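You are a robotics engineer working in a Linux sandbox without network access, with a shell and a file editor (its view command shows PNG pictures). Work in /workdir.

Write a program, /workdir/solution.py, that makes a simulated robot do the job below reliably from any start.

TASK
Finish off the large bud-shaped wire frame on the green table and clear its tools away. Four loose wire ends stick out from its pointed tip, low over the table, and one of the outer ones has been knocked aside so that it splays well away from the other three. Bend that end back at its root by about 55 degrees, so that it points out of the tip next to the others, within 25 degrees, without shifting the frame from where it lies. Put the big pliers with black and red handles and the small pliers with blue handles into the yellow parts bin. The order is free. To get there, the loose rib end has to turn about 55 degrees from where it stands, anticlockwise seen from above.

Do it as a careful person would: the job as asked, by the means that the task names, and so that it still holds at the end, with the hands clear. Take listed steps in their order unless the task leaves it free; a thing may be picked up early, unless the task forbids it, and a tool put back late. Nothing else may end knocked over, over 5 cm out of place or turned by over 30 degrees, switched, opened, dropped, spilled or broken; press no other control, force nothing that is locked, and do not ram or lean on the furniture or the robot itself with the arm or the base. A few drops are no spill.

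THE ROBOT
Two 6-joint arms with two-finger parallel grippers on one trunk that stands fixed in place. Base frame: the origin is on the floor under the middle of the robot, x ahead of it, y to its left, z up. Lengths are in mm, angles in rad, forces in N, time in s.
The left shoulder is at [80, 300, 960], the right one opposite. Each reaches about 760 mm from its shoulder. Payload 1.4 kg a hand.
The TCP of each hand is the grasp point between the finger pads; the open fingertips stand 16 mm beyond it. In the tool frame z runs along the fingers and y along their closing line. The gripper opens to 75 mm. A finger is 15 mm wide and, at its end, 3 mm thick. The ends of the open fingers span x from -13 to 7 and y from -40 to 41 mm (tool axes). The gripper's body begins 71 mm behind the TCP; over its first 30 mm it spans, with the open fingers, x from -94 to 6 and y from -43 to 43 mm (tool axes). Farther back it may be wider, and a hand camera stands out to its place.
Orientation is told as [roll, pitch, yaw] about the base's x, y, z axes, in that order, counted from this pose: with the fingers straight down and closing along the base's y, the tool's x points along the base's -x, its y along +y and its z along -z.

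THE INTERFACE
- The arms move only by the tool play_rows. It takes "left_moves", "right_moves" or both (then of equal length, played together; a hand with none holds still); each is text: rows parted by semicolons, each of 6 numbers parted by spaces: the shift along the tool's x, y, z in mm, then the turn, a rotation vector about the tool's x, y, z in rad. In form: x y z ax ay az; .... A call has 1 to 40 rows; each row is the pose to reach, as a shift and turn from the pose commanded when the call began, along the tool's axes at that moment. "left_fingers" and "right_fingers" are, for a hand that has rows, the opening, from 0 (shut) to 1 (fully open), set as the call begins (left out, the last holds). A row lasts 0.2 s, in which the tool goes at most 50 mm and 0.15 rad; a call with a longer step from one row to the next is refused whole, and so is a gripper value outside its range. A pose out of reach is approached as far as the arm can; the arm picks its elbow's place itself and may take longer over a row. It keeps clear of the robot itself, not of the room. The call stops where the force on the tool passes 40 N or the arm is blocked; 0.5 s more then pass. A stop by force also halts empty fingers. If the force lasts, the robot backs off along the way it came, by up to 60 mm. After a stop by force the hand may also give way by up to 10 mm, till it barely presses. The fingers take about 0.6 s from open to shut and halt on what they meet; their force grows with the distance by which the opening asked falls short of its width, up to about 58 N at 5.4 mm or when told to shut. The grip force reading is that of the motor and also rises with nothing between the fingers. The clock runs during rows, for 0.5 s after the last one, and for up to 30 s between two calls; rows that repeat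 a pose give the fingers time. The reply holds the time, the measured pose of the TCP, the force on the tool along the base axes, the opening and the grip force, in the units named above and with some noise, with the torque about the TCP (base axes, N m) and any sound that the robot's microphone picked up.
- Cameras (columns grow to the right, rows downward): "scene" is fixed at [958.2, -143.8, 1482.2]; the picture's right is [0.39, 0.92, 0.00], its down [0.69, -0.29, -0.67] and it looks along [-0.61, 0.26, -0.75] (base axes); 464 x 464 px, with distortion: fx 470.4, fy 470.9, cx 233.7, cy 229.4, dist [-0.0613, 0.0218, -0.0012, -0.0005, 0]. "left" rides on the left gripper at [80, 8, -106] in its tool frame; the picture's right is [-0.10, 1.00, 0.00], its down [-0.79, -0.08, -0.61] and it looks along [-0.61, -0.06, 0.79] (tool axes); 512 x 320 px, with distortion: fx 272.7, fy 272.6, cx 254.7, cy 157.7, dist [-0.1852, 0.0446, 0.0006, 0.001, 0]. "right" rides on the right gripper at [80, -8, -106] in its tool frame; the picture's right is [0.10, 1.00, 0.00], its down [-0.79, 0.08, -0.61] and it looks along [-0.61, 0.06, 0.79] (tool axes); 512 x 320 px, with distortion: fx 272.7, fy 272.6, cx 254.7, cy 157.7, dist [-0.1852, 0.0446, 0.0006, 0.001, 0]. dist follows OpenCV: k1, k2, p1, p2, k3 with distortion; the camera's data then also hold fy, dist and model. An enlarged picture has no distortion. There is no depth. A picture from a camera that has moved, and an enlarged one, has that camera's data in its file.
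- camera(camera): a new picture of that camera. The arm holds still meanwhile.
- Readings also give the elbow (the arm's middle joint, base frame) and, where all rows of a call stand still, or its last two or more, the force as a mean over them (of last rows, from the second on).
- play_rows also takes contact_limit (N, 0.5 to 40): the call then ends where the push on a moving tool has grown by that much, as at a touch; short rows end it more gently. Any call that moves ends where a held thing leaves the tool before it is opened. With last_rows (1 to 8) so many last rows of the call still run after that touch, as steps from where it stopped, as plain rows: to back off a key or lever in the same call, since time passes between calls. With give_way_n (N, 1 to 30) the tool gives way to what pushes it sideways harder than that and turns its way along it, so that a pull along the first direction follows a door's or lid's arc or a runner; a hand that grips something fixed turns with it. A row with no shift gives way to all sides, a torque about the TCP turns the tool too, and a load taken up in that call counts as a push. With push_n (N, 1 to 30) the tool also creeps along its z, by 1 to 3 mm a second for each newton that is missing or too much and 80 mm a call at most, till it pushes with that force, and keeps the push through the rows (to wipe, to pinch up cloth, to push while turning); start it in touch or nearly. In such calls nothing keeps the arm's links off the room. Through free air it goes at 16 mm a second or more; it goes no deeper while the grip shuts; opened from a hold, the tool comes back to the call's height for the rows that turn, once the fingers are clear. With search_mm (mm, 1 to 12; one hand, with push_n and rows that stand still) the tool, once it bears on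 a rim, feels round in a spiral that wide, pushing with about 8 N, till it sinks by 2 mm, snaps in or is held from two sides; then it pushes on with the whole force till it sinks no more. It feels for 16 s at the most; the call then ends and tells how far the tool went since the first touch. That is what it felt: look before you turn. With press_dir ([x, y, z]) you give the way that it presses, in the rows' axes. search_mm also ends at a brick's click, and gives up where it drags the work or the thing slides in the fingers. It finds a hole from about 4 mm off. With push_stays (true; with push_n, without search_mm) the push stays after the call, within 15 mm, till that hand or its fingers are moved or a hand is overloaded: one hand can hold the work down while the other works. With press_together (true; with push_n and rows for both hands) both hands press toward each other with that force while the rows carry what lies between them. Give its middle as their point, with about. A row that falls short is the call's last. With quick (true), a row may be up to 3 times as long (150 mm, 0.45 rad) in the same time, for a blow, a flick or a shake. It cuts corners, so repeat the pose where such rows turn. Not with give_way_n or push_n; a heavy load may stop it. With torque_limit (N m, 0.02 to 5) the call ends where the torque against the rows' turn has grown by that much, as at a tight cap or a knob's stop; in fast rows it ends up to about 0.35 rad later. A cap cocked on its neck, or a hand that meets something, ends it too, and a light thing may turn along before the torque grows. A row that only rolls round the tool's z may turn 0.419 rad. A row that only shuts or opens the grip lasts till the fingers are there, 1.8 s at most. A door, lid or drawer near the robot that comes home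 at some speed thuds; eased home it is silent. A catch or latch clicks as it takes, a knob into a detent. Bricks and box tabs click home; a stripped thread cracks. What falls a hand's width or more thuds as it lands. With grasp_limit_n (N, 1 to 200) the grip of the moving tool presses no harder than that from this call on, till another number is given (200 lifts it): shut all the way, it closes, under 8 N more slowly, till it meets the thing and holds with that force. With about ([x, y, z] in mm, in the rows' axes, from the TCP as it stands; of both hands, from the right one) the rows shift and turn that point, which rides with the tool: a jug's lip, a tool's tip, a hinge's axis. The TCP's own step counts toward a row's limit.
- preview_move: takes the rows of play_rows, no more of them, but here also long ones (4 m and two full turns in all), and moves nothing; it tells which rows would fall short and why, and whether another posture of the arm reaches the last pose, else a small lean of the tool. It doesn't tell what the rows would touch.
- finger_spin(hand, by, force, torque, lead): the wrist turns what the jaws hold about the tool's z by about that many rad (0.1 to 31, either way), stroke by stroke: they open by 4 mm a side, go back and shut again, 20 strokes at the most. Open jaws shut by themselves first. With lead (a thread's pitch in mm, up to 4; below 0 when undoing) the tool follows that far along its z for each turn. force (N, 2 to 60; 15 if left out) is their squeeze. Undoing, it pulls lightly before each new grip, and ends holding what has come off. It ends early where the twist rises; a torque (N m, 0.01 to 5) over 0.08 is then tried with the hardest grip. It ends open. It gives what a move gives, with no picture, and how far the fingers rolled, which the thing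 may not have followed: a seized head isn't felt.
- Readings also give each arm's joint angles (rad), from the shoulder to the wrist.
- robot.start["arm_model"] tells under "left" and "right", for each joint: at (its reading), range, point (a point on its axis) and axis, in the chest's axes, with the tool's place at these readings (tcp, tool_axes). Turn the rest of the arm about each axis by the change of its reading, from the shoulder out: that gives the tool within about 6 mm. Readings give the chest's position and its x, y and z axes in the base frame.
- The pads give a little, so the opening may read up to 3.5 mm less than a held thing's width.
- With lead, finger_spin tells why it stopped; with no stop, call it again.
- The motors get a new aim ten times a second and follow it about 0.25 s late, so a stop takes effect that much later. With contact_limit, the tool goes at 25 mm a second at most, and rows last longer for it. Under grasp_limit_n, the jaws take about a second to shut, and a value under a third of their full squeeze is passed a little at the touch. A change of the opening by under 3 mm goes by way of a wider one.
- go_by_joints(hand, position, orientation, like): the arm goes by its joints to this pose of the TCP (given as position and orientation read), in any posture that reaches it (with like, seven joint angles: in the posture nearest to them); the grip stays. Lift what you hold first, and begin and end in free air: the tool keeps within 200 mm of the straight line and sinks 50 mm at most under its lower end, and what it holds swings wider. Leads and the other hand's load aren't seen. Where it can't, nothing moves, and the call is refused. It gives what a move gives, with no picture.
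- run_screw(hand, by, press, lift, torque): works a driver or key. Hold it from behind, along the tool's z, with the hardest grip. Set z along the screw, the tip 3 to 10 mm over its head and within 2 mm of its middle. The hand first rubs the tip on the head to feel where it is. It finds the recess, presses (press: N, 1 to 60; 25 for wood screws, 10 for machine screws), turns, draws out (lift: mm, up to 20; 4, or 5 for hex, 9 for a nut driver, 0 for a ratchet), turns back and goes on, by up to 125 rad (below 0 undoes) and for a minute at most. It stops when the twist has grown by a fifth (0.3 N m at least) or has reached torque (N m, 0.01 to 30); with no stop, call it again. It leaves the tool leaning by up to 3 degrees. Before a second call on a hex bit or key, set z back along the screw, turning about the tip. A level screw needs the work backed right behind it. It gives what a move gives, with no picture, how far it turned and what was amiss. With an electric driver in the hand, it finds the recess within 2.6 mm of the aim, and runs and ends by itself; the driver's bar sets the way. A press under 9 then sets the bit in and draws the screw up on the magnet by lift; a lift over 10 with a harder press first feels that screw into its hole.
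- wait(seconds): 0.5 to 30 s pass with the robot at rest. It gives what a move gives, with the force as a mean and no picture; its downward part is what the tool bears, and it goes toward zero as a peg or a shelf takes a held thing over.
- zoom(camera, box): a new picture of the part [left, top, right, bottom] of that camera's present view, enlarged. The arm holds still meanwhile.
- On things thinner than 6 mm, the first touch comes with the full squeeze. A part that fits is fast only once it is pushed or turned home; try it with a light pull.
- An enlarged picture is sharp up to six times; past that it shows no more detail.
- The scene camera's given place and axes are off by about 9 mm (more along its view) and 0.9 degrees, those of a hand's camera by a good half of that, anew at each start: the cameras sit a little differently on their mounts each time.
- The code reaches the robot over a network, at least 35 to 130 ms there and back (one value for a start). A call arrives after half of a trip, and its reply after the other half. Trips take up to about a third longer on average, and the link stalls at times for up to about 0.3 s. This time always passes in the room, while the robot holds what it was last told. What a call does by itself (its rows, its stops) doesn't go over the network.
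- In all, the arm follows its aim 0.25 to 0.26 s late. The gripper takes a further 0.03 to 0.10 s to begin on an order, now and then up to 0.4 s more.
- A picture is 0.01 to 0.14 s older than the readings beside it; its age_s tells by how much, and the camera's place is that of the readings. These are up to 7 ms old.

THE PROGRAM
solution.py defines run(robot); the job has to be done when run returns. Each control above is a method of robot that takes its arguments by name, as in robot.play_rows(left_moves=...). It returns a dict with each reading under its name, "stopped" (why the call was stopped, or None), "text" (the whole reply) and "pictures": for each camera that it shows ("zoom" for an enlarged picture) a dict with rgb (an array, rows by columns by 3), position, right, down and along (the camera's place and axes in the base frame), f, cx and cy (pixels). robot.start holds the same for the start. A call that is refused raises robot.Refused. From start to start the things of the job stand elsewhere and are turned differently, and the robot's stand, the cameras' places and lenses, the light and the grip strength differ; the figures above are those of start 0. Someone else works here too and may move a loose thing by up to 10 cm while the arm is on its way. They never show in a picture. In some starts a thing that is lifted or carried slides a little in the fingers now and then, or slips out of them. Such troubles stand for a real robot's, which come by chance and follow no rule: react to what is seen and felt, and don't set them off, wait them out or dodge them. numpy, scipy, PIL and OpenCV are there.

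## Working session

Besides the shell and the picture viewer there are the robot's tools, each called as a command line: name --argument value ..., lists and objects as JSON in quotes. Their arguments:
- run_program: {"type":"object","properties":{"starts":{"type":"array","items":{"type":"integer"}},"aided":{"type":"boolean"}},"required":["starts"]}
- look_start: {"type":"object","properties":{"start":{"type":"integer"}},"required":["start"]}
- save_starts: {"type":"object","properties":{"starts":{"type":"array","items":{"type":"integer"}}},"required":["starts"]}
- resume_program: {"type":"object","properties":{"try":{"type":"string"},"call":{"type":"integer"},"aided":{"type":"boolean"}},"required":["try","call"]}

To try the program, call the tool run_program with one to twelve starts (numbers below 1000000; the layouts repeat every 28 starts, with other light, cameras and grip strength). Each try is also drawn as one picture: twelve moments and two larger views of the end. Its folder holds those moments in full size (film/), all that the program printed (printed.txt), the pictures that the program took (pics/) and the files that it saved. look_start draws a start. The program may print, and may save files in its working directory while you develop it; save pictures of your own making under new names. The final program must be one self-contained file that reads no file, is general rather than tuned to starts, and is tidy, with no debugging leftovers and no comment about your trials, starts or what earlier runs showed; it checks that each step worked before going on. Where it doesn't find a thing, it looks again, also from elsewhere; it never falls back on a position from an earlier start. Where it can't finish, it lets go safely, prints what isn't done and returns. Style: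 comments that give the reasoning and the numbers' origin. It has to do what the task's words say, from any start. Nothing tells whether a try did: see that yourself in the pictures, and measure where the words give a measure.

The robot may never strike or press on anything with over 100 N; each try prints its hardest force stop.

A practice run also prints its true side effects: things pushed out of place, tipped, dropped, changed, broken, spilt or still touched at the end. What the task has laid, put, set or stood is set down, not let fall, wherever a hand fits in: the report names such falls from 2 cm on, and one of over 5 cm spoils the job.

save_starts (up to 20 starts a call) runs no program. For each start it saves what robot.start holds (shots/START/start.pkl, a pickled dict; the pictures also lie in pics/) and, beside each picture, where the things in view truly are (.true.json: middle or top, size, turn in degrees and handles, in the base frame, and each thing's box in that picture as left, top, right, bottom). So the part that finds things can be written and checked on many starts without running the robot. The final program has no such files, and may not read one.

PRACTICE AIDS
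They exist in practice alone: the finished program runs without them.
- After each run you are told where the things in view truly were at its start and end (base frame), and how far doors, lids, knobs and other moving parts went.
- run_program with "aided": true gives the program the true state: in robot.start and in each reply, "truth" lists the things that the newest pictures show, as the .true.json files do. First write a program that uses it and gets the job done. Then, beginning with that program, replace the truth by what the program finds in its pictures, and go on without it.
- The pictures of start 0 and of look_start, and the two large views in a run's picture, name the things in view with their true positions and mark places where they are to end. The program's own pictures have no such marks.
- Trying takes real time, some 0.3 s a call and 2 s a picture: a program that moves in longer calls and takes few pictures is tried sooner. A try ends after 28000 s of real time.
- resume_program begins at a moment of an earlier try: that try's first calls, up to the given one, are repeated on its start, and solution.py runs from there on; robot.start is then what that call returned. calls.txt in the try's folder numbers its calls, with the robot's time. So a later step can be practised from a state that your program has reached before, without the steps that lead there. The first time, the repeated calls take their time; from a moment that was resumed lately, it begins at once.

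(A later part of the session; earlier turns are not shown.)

```bash
cd /workdir; cat dev/src/d_arm.py dev/src/e_room.py dev/src/f_move.py
```

```text
# ---------------------------------------------------------------- the arms' build

# Read off robot.start["arm_model"]: a turning base, three joints in the arm's upright plane,
# a joint that leans the hand out of that plane, and a roll.
UPPER_ARM, FOREARM, WRIST_LINK, SHOULDER_OUT, ELBOW_CRANK = 264.0, 252.3, 73.9, 20.0, 0.240
HUB = np.array([-43.7, 0.0, -166.5])  # where the last two axes meet, in the tool's axes
LOWEST = np.array([-2.58, -1.53, 0.45, -1.53, -1.53, -2.05])  # the elbow stays short of straight
HIGHEST = np.array([3.01, 2.05, 3.05, 1.53, 1.53, 2.05])
OPEN = 75.0


def joints_for(base, T):
    """Joint angles that give the poses T; out of reach, the elbow is straight."""
    R = T[..., :3, :3]
    hub = T[..., :3, 3] + R @ HUB - base
    swing = np.arctan2(hub[..., 1], hub[..., 0])
    local = turn(Z, -swing) @ R
    pitch = np.arctan2(local[..., 0, 2], local[..., 2, 2]) % (2 * np.pi)
    local = turn(Y, -pitch) @ local
    lean = np.arcsin(np.clip(local[..., 1, 2], -1, 1))
    roll = np.arctan2(-local[..., 0, 1], local[..., 0, 0])
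    out = np.hypot(hub[..., 0], hub[..., 1]) - SHOULDER_OUT - WRIST_LINK * np.sin(pitch)
    up = hub[..., 2] - WRIST_LINK * np.cos(pitch)
    fold = np.arccos(np.clip((out ** 2 + up ** 2 - UPPER_ARM ** 2 - FOREARM ** 2)
                             / (2 * UPPER_ARM * FOREARM), -1, 1))
    shoulder = np.arctan2(out, up) - np.arctan2(FOREARM * np.sin(fold),
                                                UPPER_ARM + FOREARM * np.cos(fold))
    elbow = fold + ELBOW_CRANK
    return np.stack([swing, shoulder, elbow, pitch - shoulder - elbow, lean, roll], -1)


def chain(base, q):
    """For joint angles: the tool's pose, a point on each joint's axis, and the axes."""
    swing, shoulder, elbow, wrist, lean, roll = np.moveaxis(q, -1, 0)
    plane = turn(Z, swing)
    out, side = plane[..., 0], plane[..., 1]
    points = [base + 0 * out, base + SHOULDER_OUT * out]
    for length, slope in ((UPPER_ARM, shoulder), (FOREARM, shoulder + elbow - ELBOW_CRANK),
                          (WRIST_LINK, shoulder + elbow + wrist)):
        link = plane @ turn(Y, slope)
        points.append(points[-1] + length * link[..., 2])
    R = link @ turn(X, -lean) @ turn(Z, roll)
    axes = [plane[..., 2], side, side, side, link[..., 0], R[..., 2]]
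    return pose(points[-1] - R @ HUB, R), np.stack(points + points[-1:], -2), np.stack(axes, -2)


def joint_room(q):
    """How far the tightest joint is from its limit."""
    return np.minimum(q - LOWEST, HIGHEST - q).min(-1)


def hand_balls():
    """The shut hand as balls in the tool's axes, measured in pictures of it: x, y, z, radius, and
    the share of the opening by which the ball moves along y. A finger is a flat pad that tapers
    from its root (x -92 to 6, 24 mm thick, at z -45) to its tip."""
    edges = [[(6, 2, 16), (6, 2, -45)], [(-12, 2, 16), (-50, 2, -25), (-92, 2, -45)],
             [(-3, 3, 16), (-8, 12, -15), (-12, 24, -45)], [(6, 24, -50), (-92, 24, -50)],
             [(-25, 14, -25), (-60, 18, -42)]]
    finger = np.vstack([along_line(edge, 11) for edge in edges])
    body = grid(np.linspace(-84, -4, 6), np.linspace(-33, 33, 5), [-68, -82])
    motor, bracket = [(-44, 0, -105), (-44, 0, -130)], grid(np.linspace(-10, 70, 7), [0], [-120])
    parts = [(finger, 1, 0.5), (finger * [1, -1, 1], 1, -0.5), (body, 11, 0), (motor, 33, 0),
             (bracket, 10, 0), (grid([88], [-16, 0, 16], [-116]), 17, 0)]
    return np.array([[*point, radius, share] for points, radius, share in parts
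                     for point in points])


HAND = hand_balls()


def arm_balls(base, q):
    """The wrist's motors and the two long links as balls, in the base frame."""
    _, points, axes = chain(base, q)
    shoulder, elbow, wrist, hub = (points[..., k, :] for k in (1, 2, 3, 4))
    balls = [(hub - s * axes[..., 4, :], 36) for s in (0, 25)]
    balls += [(wrist + s * axes[..., 3, :], 38) for s in (-15, 15)] + [((hub + wrist) / 2, 42)]
    balls += [(wrist + s * (elbow - wrist), 45) for s in (0.2, 0.4, 0.6, 0.8, 1)]
    balls += [((shoulder + elbow) / 2, 50)]
    return np.stack([centre for centre, _ in balls], -2), np.array([r for _, r in balls])


class Misreading:
    """How a hand's true pose differs from the read one, learnt from views of the frame.

    Most of it acts as fixed offsets of the six joints (about 0.035 rad, for the 2 to 6 degrees
    that the hand is off by), of the arm's base (12 mm, as the scene camera placed the frame) and
    of the camera on its mount. The rest changes smoothly with posture. Both are one Gaussian
    process, whose value is the twist from the read pose to the true one."""

    SPREAD = np.array([0.035] * 6 + [12, 12, 5] + [0.008] * 3 + [1.5] * 3)
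    REST = np.array([0.007] * 3 + [2.5] * 3)

    def __init__(self, base):
        self.base = base
        self.poses, self.twists, self.noises = np.zeros((0, 4, 4)), np.zeros(0), []

    def levers(self, T):
        _, points, axes = chain(self.base, joints_for(self.base, T))
        J = np.zeros((len(T), 15, 6))
        J[:, :6] = np.concatenate([axes, np.cross(axes, T[:, None, :3, 3] - points)], -1)
        J[:, 6:9, 3:] = np.eye(3)
        J[:, 9:12, :3] = J[:, 12:, 3:] = np.swapaxes(T[:, :3, :3], 1, 2)
        return (np.swapaxes(J, 1, 2) * self.SPREAD).reshape(-1, 15)

    def covariance(self, A, B):
        apart = (A[:, None, :3] - B[None, :, :3]) / [1, 1, 1, 150]
        alike = np.exp(-(apart ** 2).sum((2, 3)) / 2)
        return self.levers(A) @ self.levers(B).T + np.kron(alike, np.diag(self.REST ** 2))

    def learn(self, read, true, noise):
        self.poses = np.r_[self.poses, read[None]]
        self.twists = np.r_[self.twists, twist_between(read, true)]
        self.noises.append(noise)
        self.inverse = np.linalg.inv(self.covariance(self.poses, self.poses)
                                     + block_diag(*self.noises))

    def twist(self, T):
        if not self.noises:
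            return np.zeros(T.shape[:-2] + (6,))
        weights = self.inverse @ self.twists
        twists = self.covariance(T.reshape(-1, 4, 4), self.poses) @ weights
        return twists.reshape(T.shape[:-2] + (6,))

    def doubt(self, T):
        """The covariance of the twist at one pose."""
        left = self.covariance(T[None], T[None])
        if self.noises:
            shared = self.covariance(T[None], self.poses)
            left = left - shared @ self.inverse @ shared.T
        return left

    def true(self, read):
        return nudged(read, self.twist(read))

    def read(self, true):
        return nudged(true, -self.twist(nudged(true, -self.twist(true))))


# ---------------------------------------------------------------- what is in the way

FIELD_CORNER, FIELD_STEP = np.array([-300.0, -354.0, 0.0]), 6.0
# The bin and the mandrel, measured in pictures: half the width, half the length, the height.
# The bin's front, at -y, is low between two lips, and a ledge runs inside its back.
BIN_SIZE, MANDREL_SIZE = np.array([[72.5, 115.5, 125], [20, 20, 120]])
BIN_MOUTH, BIN_FRONT, BIN_FLOOR = 61.0, 61.0, 4.0
# Boxes are a middle and half sizes. Those of the bin stand for walls 7 mm thick with their ribs.
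BIN_WALLS = [((0, 114, 0), (75, 3.5, 125)), ((0, 110, 118), (75, 4, 7)),
             ((0, -114, 0), (75, 3.5, BIN_FRONT)),
             *(((side * 71.5, 0, 0), (3.5, 117.5, 125)) for side in (1, -1)),
             *(((side * 68, -114, 0), (7, 3.5, 125)) for side in (1, -1))]
# The robot's own shelf, and the room on either side of it, which no camera has checked.
KEEP_OUT = [((0, 0, 0), (140, 450, 875)), *(((0, y, 0), (240, 300, 2000)) for y in (780, -780))]


def inside_of(T, points):
    """Points of the base frame in the axes of T."""
    return (points - T[:3, 3]) @ T[:3, :3]


def placed(T, boxes):
    return [(T @ pose(middle), np.array(half, float)) for middle, half in boxes]


def box_distance(points, boxes):
    """Distance from the nearest of the boxes, negative inside one."""
    columns = np.ascontiguousarray(points.reshape(-1, 3).T, np.float32)
    distance = np.full(columns.shape[1], 1e3, np.float32)
    for T, half in boxes:
        back = np.linalg.inv(T).astype(np.float32)
        beyond = np.abs(back[:3, :3] @ columns + back[:3, 3:]) - np.float32(half)[:, None]
        outside = np.sqrt((np.maximum(beyond, 0) ** 2).sum(0))
        distance = np.minimum(distance, outside + np.minimum(beyond.max(0), 0))
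    return distance.reshape(points.shape[:-1])


def frame_field():
    """Distances from the frame's hull and from what sticks out of it, but for the splayed end,
    on a grid 80 mm wider than the frame."""
    faces = ConvexHull(np.vstack([*RIB_LINES, THICK_HOOP])).equations.astype(np.float32)
    ends = cKDTree(wire_points([*NEAT_ENDS, STUB])[0])
    layers = []
    for x in range(101):
        points = FIELD_CORNER + FIELD_STEP * grid([x], range(106), range(65))
        hull = (points.astype(np.float32) @ faces[:, :3].T + faces[:, 3]).max(1)
        layers.append(np.minimum(hull, ends.query(points)[0] - 1).reshape(106, 65))
    return np.array(layers, np.float32)


class Room:
    """The things on the table, as far as they have been found."""

    def __init__(self):
        self.frame = self.bin = self.mandrel = None
        self.knows_front = False  # of the bin
        self.end = np.zeros(3)  # the splayed end's shape; None while it is to be touched
        self.arms, self.pliers = [], []
        self.target = None  # the pliers that are to be touched
        self.floor = TABLE  # hands keep above this
        self.field = frame_field()

    def move_bin(self, found):
        for pliers in self.pliers:
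            if pliers.stowed:
                pliers.pose = found @ np.linalg.inv(self.bin) @ pliers.pose
        self.bin = found

    def boxes(self):
        boxes = placed(np.eye(4), KEEP_OUT)
        if self.bin is not None:
            boxes += placed(self.bin, BIN_WALLS)
        if self.mandrel is not None:
            boxes.append((self.mandrel, MANDREL_SIZE))
        if self.end is not None:
            root, *_, tip = carry(self.frame, end_corners(self.end))
            axes = Rotation.align_vectors([tip - root], [X])[0].as_matrix()
            boxes.append((pose((root + tip) / 2, axes), np.array([38, 2, 2])))
        for pliers in self.pliers:
            if pliers.pose is not None and pliers is not self.target and not pliers.stowed:
                boxes += pliers.boxes()
        return boxes

    def distance(self, points):
        """Distance from all but the table."""
        cells = (inside_of(self.frame, points) - FIELD_CORNER) / FIELD_STEP
        from_frame = ndimage.map_coordinates(self.field, np.moveaxis(cells, -1, 0), order=1,
                                             mode="nearest")
        return np.minimum(from_frame, box_distance(points, self.boxes()))

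    def beyond_table(self, points):
        """How far points may lie beyond the table's edge. It is square to the robot and reaches
        under all that stands on it, though the bin may overhang by 40 mm."""
        known = [carry(self.frame, WIRE), carry(self.bin, (BIN_SIZE - 40) * grid([-1, 1], [-1, 1], [0]))]
        things = [self.mandrel] + [pliers.pose for pliers in self.pliers if not pliers.stowed]
        known = np.vstack(known + [T[:3, 3] for T in things if T is not None])
        return np.maximum(known.min(0) - points, points - known.max(0))[..., :2].max(-1)


# ---------------------------------------------------------------- moving an arm

JOINT_SWAY = np.array([450, 500, 350, 220, 200, 150])  # mm that the hand moves for 1 rad of each


def steps_between(A, B, step):
    """Poses after A straight up to B, at most step mm apart; 1 rad counts as 400 mm."""
    twist = twist_between(A, B)
    count = int(np.linalg.norm(twist * np.repeat([400, 1], 3)) / step) + 1
    return list(nudged(A, np.linspace(0, twist, count + 1)[1:]))


def joint_line(a, b, step):
    """Joint angles after a up to b, about step mm apart."""
    count = int(np.linalg.norm((b - a) * JOINT_SWAY) / step) + 1
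    return np.linspace(a, b, count + 1)[1:]


def joint_way(ends, free):
    """Corners of a free way between two postures, or None. Two trees grow from the ends towards
    random postures till they meet (RRT-Connect); then the way's corners are cut."""
    def advance(a, b):
        line = joint_line(a, b, 12)
        return line[:np.argmin(np.r_[free(line), False])]

    def grow(tree, target):
        branch = min(tree, key=lambda way: dot(*[(way[-1] - target) * JOINT_SWAY] * 2))
        line = advance(branch[-1], target)
        tree += [branch + [q] for q in line[::-4]]
        return branch + list(line[-1:])

    trees, target = ([[ends[0]]], [[ends[1]]]), ends[1]
    for k in range(500):
        first = grow(trees[k % 2], target)
        second = grow(trees[1 - k % 2], first[-1])
        if np.allclose(first[-1], second[-1]):
            way = second + first[-2::-1] if k % 2 else first + second[-2::-1]
            way = np.vstack([way[0], *(joint_line(a, b, 30) for a, b in zip(way, way[1:]))])
            corners = [0]
            while corners[-1] < len(way) - 1:
                at = corners[-1]
                corners.append(next((far for far in range(len(way) - 1, at + 1, -1)
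                                     if free(joint_line(way[at], way[far], 12)).all()), at + 1))
            return way[corners]
        around = trees[1 - k % 2][DICE.integers(len(trees[1 - k % 2]))][-1]
        target = np.clip(around + DICE.normal(0, 110, 6) / JOINT_SWAY, LOWEST, HIGHEST)
    return None


class Arm:
    """One arm with its hand and camera. Poses are true ones unless they are called read."""

    def __init__(self, robot, name, room):
        self.robot, self.name, self.room = robot, name, room
        room.arms.append(self)
        self.side = 1 if name == "left" else -1
        self.base = np.array([60, 300 * self.side, 0]) + np.array(robot.start["chest position"])
        self.misreading = Misreading(self.base)
        self.reply = robot.start
        self.opening = OPEN
        self.load = np.zeros((0, 5))  # balls like HAND's
        self.in_frame = False  # whether the fingers are among the frame's wires
        self.fingers = np.eye(4)  # the fingers' true place, in the tool axes that the camera has
        self.lead = np.zeros(6)  # by how much each joint's command is ahead of it

    def reading(self, name):
        return np.array(self.reply[f"{self.name}_{name}"], float)

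    @property
    def read_pose(self):
        axes = Rotation.from_euler("xyz", self.reading("orientation")).as_matrix()
        return pose(self.reading("position"), axes * [-1, 1, -1])

    @property
    def pose(self):
        return self.true(self.read_pose)

    def true(self, read):
        return self.misreading.true(read) @ self.fingers

    def read(self, true):
        return self.misreading.read(true @ np.linalg.inv(self.fingers))

    def reach(self, T):
        return joint_room(joints_for(self.base, self.read(T)))

    def balls(self, T, opening=None, loaded=True):
        """Centres (base frame) and radii of balls that stand for hand, load and arm."""
        hand = np.vstack([HAND, self.load]) if loaded else HAND
        spread = np.multiply.outer(self.opening if opening is None else opening, hand[:, 4:] * Y)
        centres, radii = arm_balls(self.base, joints_for(self.base, T))
        return (np.concatenate([carry(T, hand[:, :3] + spread), centres], -2),
                np.r_[hand[:, 3], radii])

    def gaps(self, T, opening):
        """How far each ball is from the room and from the other arm, which is made of a few
        big balls: its own big ones, and 75 mm round its fingers and its camera."""
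        centres, radii = self.balls(T, opening)
        gaps = np.minimum(self.room.distance(centres), centres[..., 2] - self.room.floor)
        for other in set(self.room.arms) - {self}:
            hand = carry(other.pose, np.array([(-30, 0, -30), (-45, 0, -100), (55, 0, -110)]))
            links = arm_balls(other.base, joints_for(other.base, other.pose))[0]
            near = cKDTree(np.r_[hand, links]).query(centres, distance_upper_bound=250)[0]
            gaps = np.minimum(gaps, near - 75)
        return gaps - radii, radii

    def clearance(self, T, opening=None):
        return self.gaps(T, opening)[0].min(-1)

    def roominess(self, T, opening=None):
        """Like clearance, but the fingertips, whose place is best known, may come twice as near."""
        gaps, radii = self.gaps(T, opening)
        return (gaps * np.where(radii < 2, 2, 1)).min(-1)

    def nearest_free(self, poses, margin):
        """Those of the poses that are in reach and keep the margin, the nearest first."""
        poses = poses[self.reach(poses) > 0.1]
        poses = poses[self.clearance(poses) > margin] if len(poses) else poses
        travel = joints_for(self.base, poses) - joints_for(self.base, self.pose)
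        return poses[np.argsort(np.linalg.norm(travel, axis=1))]

    def play(self, read_poses, **options):
        """Go through read poses; returns why the arm stopped early, if it did.

        Friction makes a joint trail its command by a fixed angle, so one that turns back stands
        still for twice that. The commands lead by as much. Measured in free air: 3 to 7 mrad,
        and at the shoulder 25 mrad for each metre of reach."""
        q = joints_for(self.base, np.r_[self.read_pose[None], read_poses])
        band = np.array([3, 0, 7, 5, 6, 5]) / 1000
        band[1] = 0.025e-3 * np.linalg.norm((read_poses[-1, :3, 3] - self.base)[:2])
        leads = [self.lead]
        for step in np.diff(q, axis=0):
            leads.append(np.clip(leads[-1] + band * step / 0.002, -band, band))
        commands = list(chain(self.base, q[:1] + leads[0])[0])
        for command in chain(self.base, q + leads)[0][1:]:
            commands += steps_between(commands[-1], command, 45)
        commands = np.array(commands)
        if "opening" in options:
            self.opening = options.pop("opening")
            options[f"{self.name}_fingers"] = self.opening / OPEN
        # In 20 rows the tool turns by less than a half turn, so rotation vectors stay smooth.
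        for first in range(0, len(commands) - 1, 20):
            rows = np.linalg.inv(commands[first]) @ commands[first + 1:first + 21]
            text = "; ".join(" ".join(f"{n:.4f}" for n in row)
                             for row in np.c_[rows[:, :3, 3], rotvec(rows[:, :3, :3])])
            self.reply = self.robot.play_rows(**{f"{self.name}_moves": text}, **options)
            if self.reply["stopped"]:
                self.lead = np.zeros(6)
                return self.reply["stopped"]
        ahead = q[-1] + leads[-1] - joints_for(self.base, self.read_pose)
        self.lead = np.clip(ahead, -band, band)
        return None

    def glide(self, *goals, step=20.0, **options):
        """Straight through the goals, with no regard to the room, and a last row at rest."""
        rows = [self.read_pose]
        for goal in self.read(np.array(goals)):
            rows += steps_between(rows[-1], goal, step)
        return self.play(np.array(rows[1:] + rows[-1:]), **options)

    def rest(self):
        """Wait till the hand stands still: a picture is older than the readings that place it."""
        for _ in range(4):
            before = self.read_pose
            self.reply = self.robot.wait(seconds=0.5)
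            if apart(before, self.read_pose) < 1:
                return
            print("REST", self.name, apart(before, self.read_pose).round(1), joints_for(self.base, before).round(2).tolist(), end=" ")  # DBG

    def settle(self, goal, within=2.0):
        """Repeat the remaining step till the TCP is there."""
        for _ in range(4):
            if apart(self.pose, goal) < within or self.glide(goal, step=5):
                return

    def lower(self, most):
        """Straight down in short steps till the hand no longer follows. The force reading is too
        rough to tell a touch, but the soft arm presses with only a few newtons for each step that
        it falls short. Returns how far it got, or None if it met nothing."""
        start, first = self.pose, True
        while start[2, 3] - self.pose[2, 3] < most:
            height = self.pose[2, 3]
            stopped = self.glide(pose([*start[:2, 3], height - 7], start[:3, :3]), step=4)
            print("  low %.1f" % (height - self.pose[2, 3]), self.reading("ft_force"), stopped, end="")  # DBG
            if stopped or (abs(height - self.pose[2, 3]) < 3 and not first):
                return start[2, 3] - self.pose[2, 3]
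            first = False  # that step may have gone into the joints' friction
        return None

    def grip(self, opening, **options):
        return self.play(np.array([self.read_pose] * 3), opening=opening, **options)

    def carries_well(self, poses, ends, leeway):
        """Pliers may slip, so they stay over the table and not much higher than they must. Their
        free handle stays less than 6 degrees downhill, as it falls open from about 9 on. None of
        this need be better than at the way's ends, and the leeway (mm) eases it all."""
        poses = np.r_[ends, poses]
        downhill = -np.sign(self.load[:, 1].mean()) * poses[:, 2, 1]
        limits = ((self.room.beyond_table(poses[:, :3, 3]), -25), (poses[:, 2, 3], TABLE + 220),
                  (500 * downhill, 50), (200 * poses[:, 2, 2], -120))
        return np.all([value[2:] < max(*value[:2] + 15, most) + leeway for value, most in limits], 0)

    def way_to(self, goal, margin):
        """A way that keeps the margin, or else most of it; close to its ends it need only be as
        clear as they are."""
        ends = np.array([self.pose, goal])
        clear = self.clearance(ends)

        def free(q):
            poses = self.true(chain(self.base, q)[0])
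            gone = np.linalg.norm(poses[:, None, :3, 3] - ends[:, :3, 3], axis=-1)
            needed = np.minimum(share * margin, (clear - 0.2 * np.abs(clear) - 2 + 0.12 * gone).min(1))
            good = self.clearance(poses) > needed
            return good & self.carries_well(poses, ends, leeway) if len(self.load) else good

        for share, leeway in (1, 0), (0.8, 30), (0.6, 70), (0.5, 200):
            way = joint_way(joints_for(self.base, self.read(ends)), free)
            if way is not None:
                print("WAY", leeway, end=" ") if leeway else 0  # DBG
                return way
        raise Trouble(f"the {self.name} arm finds no free way")

    def go(self, goal, margin=30.0, step=20.0, **options):
        """By a free way, resting at its corners, which the trailing arm would cut otherwise."""
        way = self.way_to(goal, margin)
        q = np.vstack([np.r_[joint_line(a, b, step), [b]] for a, b in zip(way, way[1:])])
        stopped = self.play(chain(self.base, q)[0], **options)
        if stopped:
            raise Trouble(f"the {self.name} arm was stopped on its way: {stopped}")

    def leave_frame(self):
        if self.in_frame:
            self.grip(26)
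            self.glide(self.pose @ pose(-80 * Z), step=8)
            self.in_frame = False

    def park(self):
        """Hand down, well above all low things, and swung out of the other arm's way."""
        axes = turn(Z, 0.3 * self.side) @ turn(Y, np.pi)
        goal = pose([370, 400 * self.side, 1000], axes)
        if apart(self.pose, goal) > 30:
            self.go(goal, 35, step=30)
```

```bash
cd /workdir; cat dev/src/g_see.py dev/src/g_things.py
```

```text
# ---------------------------------------------------------------- looking

def zoomed(robot, name, camera, points, least):
    """An enlarged view round the points, of at least that share of the picture's width."""
    lens = robot.start["pictures"][name]
    local = inside_of(camera, points)
    flat = local[:, :2] / np.maximum(local[:, 2:], 20)
    squared = np.minimum(dot(flat, flat), 1.5)[:, None]
    k1, k2 = lens["dist"][:2]
    pixels = flat * (1 + k1 * squared + k2 * squared ** 2) * lens["f"] + [lens["cx"], lens["cy"]]
    size = np.array(lens["rgb"].shape[1::-1])
    low, high = np.clip([pixels.min(0), pixels.max(0)], 0, size)
    half = size * np.clip(((high - low) / size).max(), least, 0.98) / 2
    middle = np.clip((low + high) / 2, half, size - half - 1)
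    box = [int(n) for n in np.r_[middle - half, middle + half]]
    return View(robot.zoom(camera=name, box=box)["pictures"]["zoom"])


def around(middle, reach):
    return middle + reach * grid([-1, 1], [-1, 1], [0])


def frame_wires(frame):
    return carry(frame, WIRE), WIRE_WAY @ frame[:3, :3].T


def find_frame(robot, wide):
    """The frame's pose, and the correction that puts the scene camera right relative to it."""
    view = View(wide)
    wires = Wires(view, 800)
    contrast = wires.contrast(2.5)
    places = grid(np.arange(450, 900, 6), np.arange(-150, 400, 6), [TABLE])
    for yaws in np.radians([0]), np.radians(np.arange(-40, 41, 4)):
        guesses = []
        for yaw in yaws:
            points = WIRE[::6] @ turn(Z, yaw).T
            score = sample(contrast, view.project(places[:, None] + points)[0]).mean(1)
            for _ in range(5):
                best = places[score.argmax()]
                score[np.linalg.norm(places - best, axis=1) < 15] = -1
                frame = lying(*best[:2], yaw)
                guesses.append((*wires.align(*frame_wires(frame), view.pose)[:2], frame))
        for _, camera, frame in sorted(guesses, key=lambda guess: -guess[0])[:2]:
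            close = zoomed(robot, "scene", view.pose, carry(frame, WIRE), 0.3)
            close_wires = Wires(close, 800)
            lens = np.linalg.inv(view.pose) @ close.pose
            share, camera, _ = close_wires.align(*frame_wires(frame), camera @ lens)
            share, camera, _ = close_wires.align(*frame_wires(frame), camera)
            print("scene share", round(share, 2))  # DBG
            if share > 0.2:
                # The picture fixes the camera relative to the frame. Of the base frame it says
                # nothing, so keep the camera's given place and heading over the table.
                camera = camera @ np.linalg.inv(lens)
                back = pose(0 * Z, turn(Z, twist_between(camera, view.pose)[2]))
                back[:2, 3] = (view.pose - back @ camera)[:2, 3]
                return back @ frame, back @ camera @ np.linalg.inv(view.pose)
    return None


def register(view, frame, doubt):
    """Lay the frame's model on a view whose pose is in doubt by that twist. Returns the seen
    wires, the camera's true pose and the information on it, or None."""
    points, ways = frame_wires(frame)
    pixels, depth = view.project(points)
    half = np.array(view.rgb.shape[1::-1]) / 2
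    near = (depth > 50) & (np.abs(pixels - half) < half + 0.1 * view.f).all(1)
    if near.sum() < 200:
        return None
    points, ways, depth = points[near], ways[near], depth[near]
    distance = np.percentile(depth, 30)
    wires = Wires(view, distance)
    tilt = np.linalg.norm(doubt[:3])
    reach = min(1.5 * tilt + 1.5 * np.linalg.norm(doubt[3:]) / distance, 0.2)
    contrast = wires.contrast(2.5)
    sight = unit(points.mean(0) - view.pose[:3, 3])
    results = [wires.align(points, ways, view.pose)]
    for roll in np.radians([0] if tilt < 0.02 else np.arange(-6, 7, 2)):
        rolled = nudged(view.pose, np.r_[roll * sight, 0, 0, 0])
        for part in points[depth < 1.2 * distance], points[::2]:
            results.append(wires.align(points, ways, wires.slide(part, rolled, reach, contrast)))
    share, camera, information = wires.align(points, ways, max(results, key=lambda r: r[0])[1])
    print("reg %.2f" % share, np.round(twist_between(view.pose, camera) * ([57] * 3 + [1] * 3)).astype(int).tolist(), end=" ")  # DBG
    return (wires, camera, information) if share > 0.25 else None


def fit_fingers(shots, mount):
    """The shift of the fingers that lays their outline on edges in pictures at several openings,
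    and the share of it that does."""
    # Traced in pictures: the pad's far edge, the tip, and the finger's back.
    outline = along_line([(-20, 0, 3.3), (-6, 0, 16.3), (3.6, 0, 16), (4, 2.5, 16), (2.8, 8, -10),
                          (4.6, 10.5, -19)], 2)
    fingers = []
    for view, opening in shots:
        # The root of the brightness makes an edge in the shade count as much as a lit one.
        slopes = np.gradient(np.sqrt(blur(view.rgb, 1.2) + 5), axis=(1, 0))
        for side in 1, -1:
            points = (outline + Y * opening / 2) * [1, side, 1]
            ways = unit(np.gradient(view.project(points, mount)[0], axis=0))
            fingers.append((view, points, ways, slopes))

    def cost(shifts):
        shares = []
        for view, points, ways, slopes in fingers:
            pixels = view.project(points + shifts[:, None], mount)[0].astype(np.float32)
            du, dv = (cv2.remap(slope, pixels, None, cv2.INTER_LINEAR) for slope in slopes)
            shares.append(np.tanh(np.linalg.norm(du * ways[:, 1:] - dv * ways[:, :1], axis=-1)))
        return -np.mean(shares, (0, 2))
    shift, least = search(cost, [-16] * 3, [16] * 3, 25000, 10)
    return shift, -least


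def without_hand(view, mount, opening):
    """Strike out the pixels that show the hand: both fingers, and the slide between their roots."""
    fingers = HAND[HAND[:, 4] != 0]
    pixels = view.project(fingers[:, :3] + opening * fingers[:, 4:] * Y, mount)[0].astype(np.int32)
    hand = np.zeros(view.valid.shape, np.uint8)
    for part in fingers[:, 4] > 0, fingers[:, 4] < 0, fingers[:, 0] < -75:
        cv2.fillConvexPoly(hand, cv2.convexHull(pixels[part]), 1)
    view.valid &= cv2.dilate(hand, disc(9)) == 0
    return view


class Eye:
    """A hand's camera. Each look at the frame also teaches the arm where it truly is."""

    def __init__(self, arm):
        self.arm, self.room = arm, arm.room
        self.mount = np.linalg.inv(arm.read_pose) @ View(arm.robot.start["pictures"][arm.name]).pose
        self.knows_fingers = False

    @property
    def camera(self):
        return self.arm.misreading.true(self.arm.read_pose) @ self.mount

    def look(self):
        """The colours of the whole picture, placed where the camera truly is."""
        arm = self.arm
        arm.rest()
        view = View(arm.robot.camera(camera=arm.name)["pictures"][arm.name])
        view.pose = self.camera
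        return Colours(without_hand(view, np.linalg.inv(arm.fingers) @ self.mount,
                                    arm.reading("grip_width")))

    def study(self, points, least):
        """The wires round these points and the camera's pose in the frame's axes; None if the
        frame doesn't show. Only an enlarged picture is sharp enough for that."""
        arm, frame = self.arm, self.room.frame
        arm.rest()
        view = zoomed(arm.robot, arm.name, self.camera, points, least)
        mount = np.linalg.inv(arm.read_pose) @ view.pose
        view.pose = arm.misreading.true(arm.read_pose) @ mount
        doubt = arm.misreading.doubt(arm.read_pose)
        found = register(view, frame, np.sqrt(np.diag(doubt)))
        if not found:
            return None
        wires, camera, information = found
        # The camera's twist, told about the TCP, with 0.1 degrees and 0.5 mm for the model.
        shift = np.eye(6)
        shift[3:, :3] = np.cross(arm.pose[:3, 3] - camera[:3, 3], np.eye(3))
        noise = (shift @ np.linalg.inv(information + 1e-4 * np.eye(6)) @ shift.T
                 + np.diag(np.repeat([0.002, 0.5], 3) ** 2))
        hand = camera @ np.linalg.inv(mount)
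        surprise = twist_between(arm.misreading.true(arm.read_pose), hand)
        print("chi %.0f" % (surprise @ np.linalg.solve(doubt + noise, surprise)), end=" ")  # DBG
        if surprise @ np.linalg.solve(doubt + noise, surprise) > 60:
            return None  # so far from all that is known that the model lies on the wrong wires
        arm.misreading.learn(arm.read_pose, hand, noise)
        return wires, np.linalg.inv(frame) @ camera

    def find_fingers(self):
        """The camera sits some millimetres off its given place; the fingers show by how much."""
        arm, shots = self.arm, []
        for opening in 20, OPEN:
            arm.grip(opening)
            view = zoomed(arm.robot, arm.name, self.mount, grid([-3], [-55, 55], [-10, 35]), 0.3)
            shots.append((view, arm.reading("grip_width")))
        shift, share = fit_fingers(shots, self.mount)
        print("fingers", shift, round(share, 2))  # DBG
        self.knows_fingers = share > 0.45
        if self.knows_fingers:
            arm.fingers = pose(shift)

    def vantages(self, target, distance, margin, count=5000):
        """Free poses from which the target shows just past the fingertips, the nearest first."""
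        arm = self.arm
        swing = np.arctan2(*(target - arm.base)[1::-1])
        axes = (turn(Z, DICE.normal(swing, 0.4, count))
                @ turn(Y, np.pi - DICE.uniform(-0.2, 1.3, count))
                @ turn(X, DICE.normal(0, 0.3, count)) @ turn(Z, DICE.uniform(-1.8, 1.8, count)))
        rays = unit(DICE.uniform([-0.4, -0.35, 1], [0.4, -0.1, 1], (count, 3)))
        seen = carry(self.mount, rays * DICE.uniform(*distance, (count, 1)))
        return arm.nearest_free(pose(target - dot(axes, seen[:, None]), axes), margin)

    def stands(self, target, distance, margin, dip, count):
        """Go to one stand after another, and yield there. Each looks down on the target by at
        least dip (rad), and from 0.5 rad aside of all earlier ones."""
        lines = np.zeros((1, 3))
        for _ in range(count):
            poses = self.vantages(target, distance, margin)
            sights = unit(target - (poses @ self.mount)[:, :3, 3])
            good = (sights[:, 2] < -np.sin(dip)) & ((sights @ lines.T).max(1) < np.cos(0.5))
            if good.any():
                lines = np.r_[lines, sights[good][:1]]
                self.arm.go(poses[good][0], margin, step=30)
                yield poses[good][0]

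    def calibrate(self):
        """Two studies of the side of the frame that is nearest to this arm; from afar, as the hand
        may be off by some centimetres at first."""
        arm = self.arm
        target = carry(self.room.frame, np.array([-150, 90, 130] if arm.side > 0 else TIP))[0]
        for _ in self.stands(target, (350, 450), 55, 0.55, 6):
            self.study(around(target, 80), 0.55)
            if not self.knows_fingers:
                self.find_fingers()
            if len(arm.misreading.noises) > 1 and self.knows_fingers:
                return
        if not arm.misreading.noises or not self.knows_fingers:
            raise Trouble(f"the {arm.name} hand's camera can't make out the frame and its fingers")


# ---------------------------------------------------------------- finding the loose things

def ramp(value, zero, one):
    return np.clip((value - zero) / (one - zero), 0, 1).astype(np.float32)


class Colours:
    """How well each pixel of a view matches each colour, from 0 to 1. Ratios of the channels
    hardly change with the light. Typical pixels: cloth 60 140 40, bin 200 160 45 (130 90 10 in
    its shade), wood 190 135 80, red grip 170 55 50, blue grip 45 80 150."""

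    def __init__(self, view):
        self.view = view
        red, green, blue = np.moveaxis(blur(view.rgb, 0.8) + 3, -1, 0) * view.valid + 1e-3
        warm = ramp(blue / red, 0.75, 0.6) * ramp(red / green, 0.85, 1.0)
        hue = (green - blue) / np.maximum(red - blue, 1)  # 0 for red, 1 for yellow
        self.cloth = ramp(green / np.maximum(red, blue), 1.1, 1.35)
        self.yellow = warm * ramp(hue, 0.5, 0.6)
        self.wood = warm * ramp(hue, 0.3, 0.4) * ramp(hue, 0.72, 0.62)
        self.red = ramp(red / np.maximum(green, blue), 1.5, 2.0)
        self.blue = ramp(blue / red, 1.4, 1.9) * ramp(blue / green, 1.1, 1.3)
        # Dark or vivid pixels may be a hand or pliers in front of what is sought.
        lit = ramp(green / np.percentile(green[view.valid], 90), 0.4, 0.6)
        self.pale = lit * (1 - np.maximum(self.red, self.blue))
        self.behind = np.maximum(self.cloth, 0.5 * self.pale)


def box_hits(poses, size, origin, rays):
    """For boxes that stand at these poses: which rays hit them, and where they enter and leave."""
    axes = poses[:, :3, :3].astype(np.float32)
    start = (origin - poses[:, None, :3, 3]).astype(np.float32) @ axes
    ways = rays.astype(np.float32) @ axes + 1e-9
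    low, high = ((np.float32(size * corner) - start) / ways for corner in ([-1, -1, 0], 1))
    enter, leave = np.minimum(low, high).max(-1), np.maximum(low, high).min(-1)
    return enter < leave, start + enter[..., None] * ways, start + leave[..., None] * ways


def bin_cover(poses, origin, rays):
    """Which rays meet yellow: not those on the label, nor those that leave over the low front."""
    hit, enter, leave = box_hits(poses, BIN_SIZE, origin, rays)
    for (x, y, z), half, low, high in ((enter.T, 53, 30, 53), (leave.T, BIN_MOUTH, BIN_FRONT, 999)):
        hit &= ~((y < 0.1 - BIN_SIZE[1]) & (np.abs(x) < half) & (low < z) & (z < high)).T
    return hit


def mandrel_cover(poses, origin, rays):
    return box_hits(poses, MANDREL_SIZE * [0.8, 0.8, 1], origin, rays)[0]


class Outline:
    """Pixels on both sides of the edge of a coloured patch, most of them close to it, to lay a
    solid's outline on."""

    def __init__(self, colours, colour, patch, cover):
        view, self.cover = colours.view, cover
        weights = np.where(patch, 1, -colours.behind * (colour < 0.5))
        apart = sum(ndimage.distance_transform_edt(side) for side in (patch, ~patch))
        chance = (np.abs(weights) / (apart + np.sqrt(patch.sum()) / 30) ** 2).ravel()
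        chosen = DICE.choice(patch.size, 1200, p=chance / chance.sum())
        pixels = np.transpose(np.unravel_index(chosen, patch.shape)[::-1])
        self.origin, self.rays = view.pose[:3, 3], view.rays(pixels) @ view.pose[:3, :3].T
        self.wanted = patch.ravel()[chosen]

    def misfit(self, poses):
        """The share of pixels on the wrong side; for many poses at once, a fifth of them do."""
        few = slice(None, None, 5 if len(poses) > 1000 else 1)
        return (self.cover(poses, self.origin, self.rays[few]) != self.wanted[few]).mean(1)

    def fit(self, near, reach, swivel):
        """The best pose within reach and swivel of near. Its height may be off by a little, as
        the camera's is; a step from near costs a little, which settles what the view leaves open."""
        def poses(steps):
            return near @ lying(*steps.T[:2], steps[:, 3], steps[:, 2])

        def cost(steps):
            return self.misfit(poses(steps)) + 1e-3 * np.abs(steps[:, :3]) @ [4 / reach, 4 / reach, 1]
        limits = np.array([reach, reach, 12, swivel])
        step = search(cost, -limits, limits, 4000, 10)[0]
        return poses(step[None])[0], self.misfit(poses(step[None]))[0]


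def patches(colours, colour, size):
    """Patches of a colour that could be a solid of this size on the table, the largest first, each
    with a rough pose. Closing bridges the wires in front of it."""
    view = colours.view
    mask = cv2.morphologyEx((colour > 0.5).astype(np.uint8), cv2.MORPH_OPEN, disc(3))
    count, labels, stats, middles = cv2.connectedComponentsWithStats(mask)
    places = view.on_plane(middles, TABLE + size[2] / 2)
    scales = view.f / np.maximum(view.project(places)[1], 1)
    shares = stats[:, cv2.CC_STAT_AREA] / scales ** 2 / (2 * size[1] * size[2])
    good = (shares > 0.03) & (np.abs(places[:, :2] - [500, 100]) < [400, 650]).all(1)
    good[0] = False
    for k in np.argsort(-shares * good)[:min(good.sum(), 3)]:
        if shares[k] > 0.15:
            parts = good & (np.linalg.norm(places - places[k], axis=1) < 1.5 * size[1])
            yield parts[labels], lying(*places[k, :2], 0)


def see_bin(room, colours):
    """Note where the bin stands; whether most of it showed. Right fits misplace 2 to 16 % of the
    outline's pixels. Where the view doesn't tell its two ends apart, they stay as they were."""
    for patch, rough in patches(colours, colours.yellow, BIN_SIZE):
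        outline = Outline(colours, colours.yellow, patch, bin_cover)
        best, misfit = outline.fit(rough, 110, np.pi)
        if room.bin is not None:
            near, still = outline.fit(room.bin, 30, 0.15)
            best = near if still < misfit + 0.02 else best
        fits = [outline.fit(lying(*best[:2, 3], heading(best) + flip), 15, 0.1)
                for flip in (0, np.pi)]
        (found, misfit), (other, worse) = sorted(fits, key=lambda fit: fit[1])
        corners = colours.view.project(carry(found, BIN_SIZE * grid([-1, 1], [-1, 1], [0, 1])))[0]
        whole = sample(colours.view.valid.astype(np.float32), corners).sum() > 4.5
        print("bin %.3f %.3f" % (misfit, worse), whole, found[:3, 3].round(), round(np.degrees(heading(found))), end=" ")  # DBG
        if misfit < 0.2 and (whole or room.bin is None):
            sure = whole and worse - misfit > 0.03
            turned = room.bin is not None and found[:3, 1] @ room.bin[:3, 1] < 0
            room.move_bin(other if turned and not sure else found)
            room.knows_front |= sure
            return whole
    return False


def follow_bin(room, colours):
    """From right over the bin only a part of it shows, so it is only sought close to where it was.
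    Whether it is there."""
    for patch, _ in patches(colours, colours.yellow, BIN_SIZE):
        outline = Outline(colours, colours.yellow, patch, bin_cover)
        found, misfit = outline.fit(lying(*room.bin[:2, 3], heading(room.bin)), 40, 0.2)
        print("bin %.3f" % misfit, found[:3, 3].round(), end=" ")  # DBG
        if misfit < 0.12:
            room.move_bin(found)
            return True
    return False


def see_mandrel(room, colours):
    """Note where the mandrel stands, if it shows. The bin's shaded walls look like wood too, and
    right fits misplace less than 15 % of the outline."""
    for patch, rough in patches(colours, colours.wood, MANDREL_SIZE):
        if room.bin is None or apart(rough, room.bin) > 250:
            found, misfit = Outline(colours, colours.wood, patch, mandrel_cover).fit(rough, 50, 0.8)
            print("mandrel %.3f" % misfit, found[:2, 3].round(), end=" ")  # DBG
            if misfit < 0.15:
                room.mandrel = found
                return


class Pliers:
    """A pair of pliers. Its axes sit half way along it, at half its thickness; x points to the
    jaws. Both pairs have the same outline, the blue one at 0.8 of the size."""

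    # One half of the big pair from the jaw's tip to the handle's end, traced in pictures, as
    # balls: x, y, radius. The rivet is at x = 50 and the grips begin at x = 28.
    HALF = along_line([(101, 1, 3.5), (85, 5, 6.5), (65, 7, 8), (45, 6, 7.5), (33, 9.5, 4.5),
                       (26, 11.5, 7.5), (-7, 19, 7.5), (-30, 22.5, 7.5), (-50, 23, 7.5),
                       (-70, 22, 7.3), (-98, 18, 7)], 6)
    RIVET, WIDEST = 50 * X, 0.58  # they open by up to 32 degrees

    def __init__(self, name, scale, colour, coloured_to):
        self.name, self.scale, self.colour = name, scale, colour
        self.rest = 9.5 * scale  # height of its middle when it lies
        self.pose, self.spread, self.stowed = None, 0.05, False
        # A pattern of points and their weights for two maps, "not the ground" and the grips'
        # colour: for each, the mean over the pliers less the mean beside them.
        x, y, radius = self.HALF.T
        aside = np.multiply.outer([0, -0.55, 0.55, -1.45, 1.45], radius)
        points = np.stack([x + 0 * aside, y + aside], -1).reshape(-1, 2)
        on = np.repeat([True] * 3 + [False] * 2, len(x))
        kept = on | (points[:, 1] > 2)
        ends = grid([106.5, 108, 110], [0, 2, 4]), grid([-107, -108.5, -110], [15, 18, 21])
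        points = np.vstack([points[kept], *ends])
        on = np.r_[on[kept], [False] * 18]
        coloured = on & (points[:, 0] < 26) & (points[:, 0] > coloured_to)
        plain = ~coloured & (~on | (points[:, 0] > -45))
        self.pattern = points
        self.weights = np.tile([on / on.sum() - ~on / (~on).sum(),
                                coloured / coloured.sum() - plain / plain.sum()], 2) / 2

    def opened(self, half, spread):
        """Points of one half as those of both, with the pliers opened by spread (rad)."""
        ray = half[:, 0] - self.RIVET[0] + 1j * half[:, 1]
        ray = ray * np.exp(0.5j * np.multiply.outer(spread, np.sign(ray.real)))
        halves = [np.stack([ray.real, side * ray.imag, 0 * ray.real], -1) for side in (1, -1)]
        return self.scale * (self.RIVET + np.concatenate(halves, -2))

    def balls(self, spread):
        return self.opened(self.HALF[::-2], spread), self.scale * np.tile(self.HALF[::-2, 2], 2)

    def boxes(self):
        """One round the handles and one round the jaws."""
        boxes = [[(-38, 0, 0), (67, 31 + 65 * self.spread, 9.5)],
                 [(66, 0, 0), (39, 15 + 15 * self.spread, 9.5)]]
        return placed(self.pose, self.scale * np.array(boxes))

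    def flat(self, T):
        """That pose, laid on the table."""
        return lying(*T[:2, 3], heading(T), TABLE + self.rest)

    def bow(self, side, spread):
        """Axes in the bow of the handle on that side (1 or -1; 0 is between the two)."""
        swung = pose(self.scale * self.RIVET, turn(Z, -side * spread / 2))
        return swung @ pose(self.scale * (np.multiply.outer(side, 22.7 * Y) - 86 * X))

    def maps(self, colours):
        grips = getattr(colours, self.colour)
        ground = np.maximum.reduce([colours.cloth, colours.yellow, colours.pale])
        return np.where(colours.view.valid, 0.5 - ground, 0), grips

    def fit(self, colours, near, swivels, reaches, side=0):
        """The best pose with a bow within these turns about, and shifts along, the axes of near;
        its spread; and its score, which is 2 for a perfect match."""
        maps = self.maps(colours)
        limits = np.r_[swivels, reaches]

        def poses(steps):
            bows = near @ pose(steps[..., 3:6], rot(steps[..., :3]))
            return bows @ np.linalg.inv(self.bow(side, steps[..., 6]))

        def cost(steps):
            points = carry(poses(steps), self.opened(self.pattern, steps[:, 6]))
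            pixels = colours.view.project(points)[0].astype(np.float32)
            score = sum(cv2.remap(image, pixels, None, cv2.INTER_LINEAR) @ weights
                        for image, weights in zip(maps, self.weights))
            return np.abs(steps[:, :6]) @ np.repeat([0.1, 0.001], 3) - score
        step, least = search(cost, np.r_[-limits, 0], np.r_[limits, self.WIDEST], 6000, 12)
        return poses(step), step[6], -least

    def find(self, colours):
        """Like fit, but anywhere on the table: the pattern slides over a map of it, at all
        headings and three spreads."""
        step, height = 3, TABLE + self.rest
        xs, ys = np.arange(150, 800, step), np.arange(-450, 800, step)
        places = grid(xs, ys, [height]).reshape(len(xs), len(ys), 3)
        pixels = colours.view.project(places)[0].astype(np.float32)
        flats = [blur(cv2.remap(image, pixels, None, cv2.INTER_LINEAR), 0.8)
                 for image in self.maps(colours)]
        guesses = []
        for yaw, spread in grid(np.radians(np.arange(0, 360, 5)), [0.05, 0.28, 0.5]):
            points = self.opened(self.pattern, spread) @ turn(Z, yaw).T
            cells = np.round(points / step).astype(int) + 44
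            score = 0
            for flat, weights in zip(flats, self.weights):
                kernel = np.zeros((89, 89), np.float32)
                np.add.at(kernel, (cells[:, 0], cells[:, 1]), weights)
                score = score + cv2.filter2D(flat, -1, kernel, borderType=cv2.BORDER_CONSTANT)
            guesses.append((score.max(), pose(places.reshape(-1, 3)[score.argmax()], turn(Z, yaw))))
        near = max(guesses, key=lambda guess: guess[0])[1]
        return self.fit(colours, near @ self.bow(0, 0), [0, 0, 0.12], [12, 12, 10])
```

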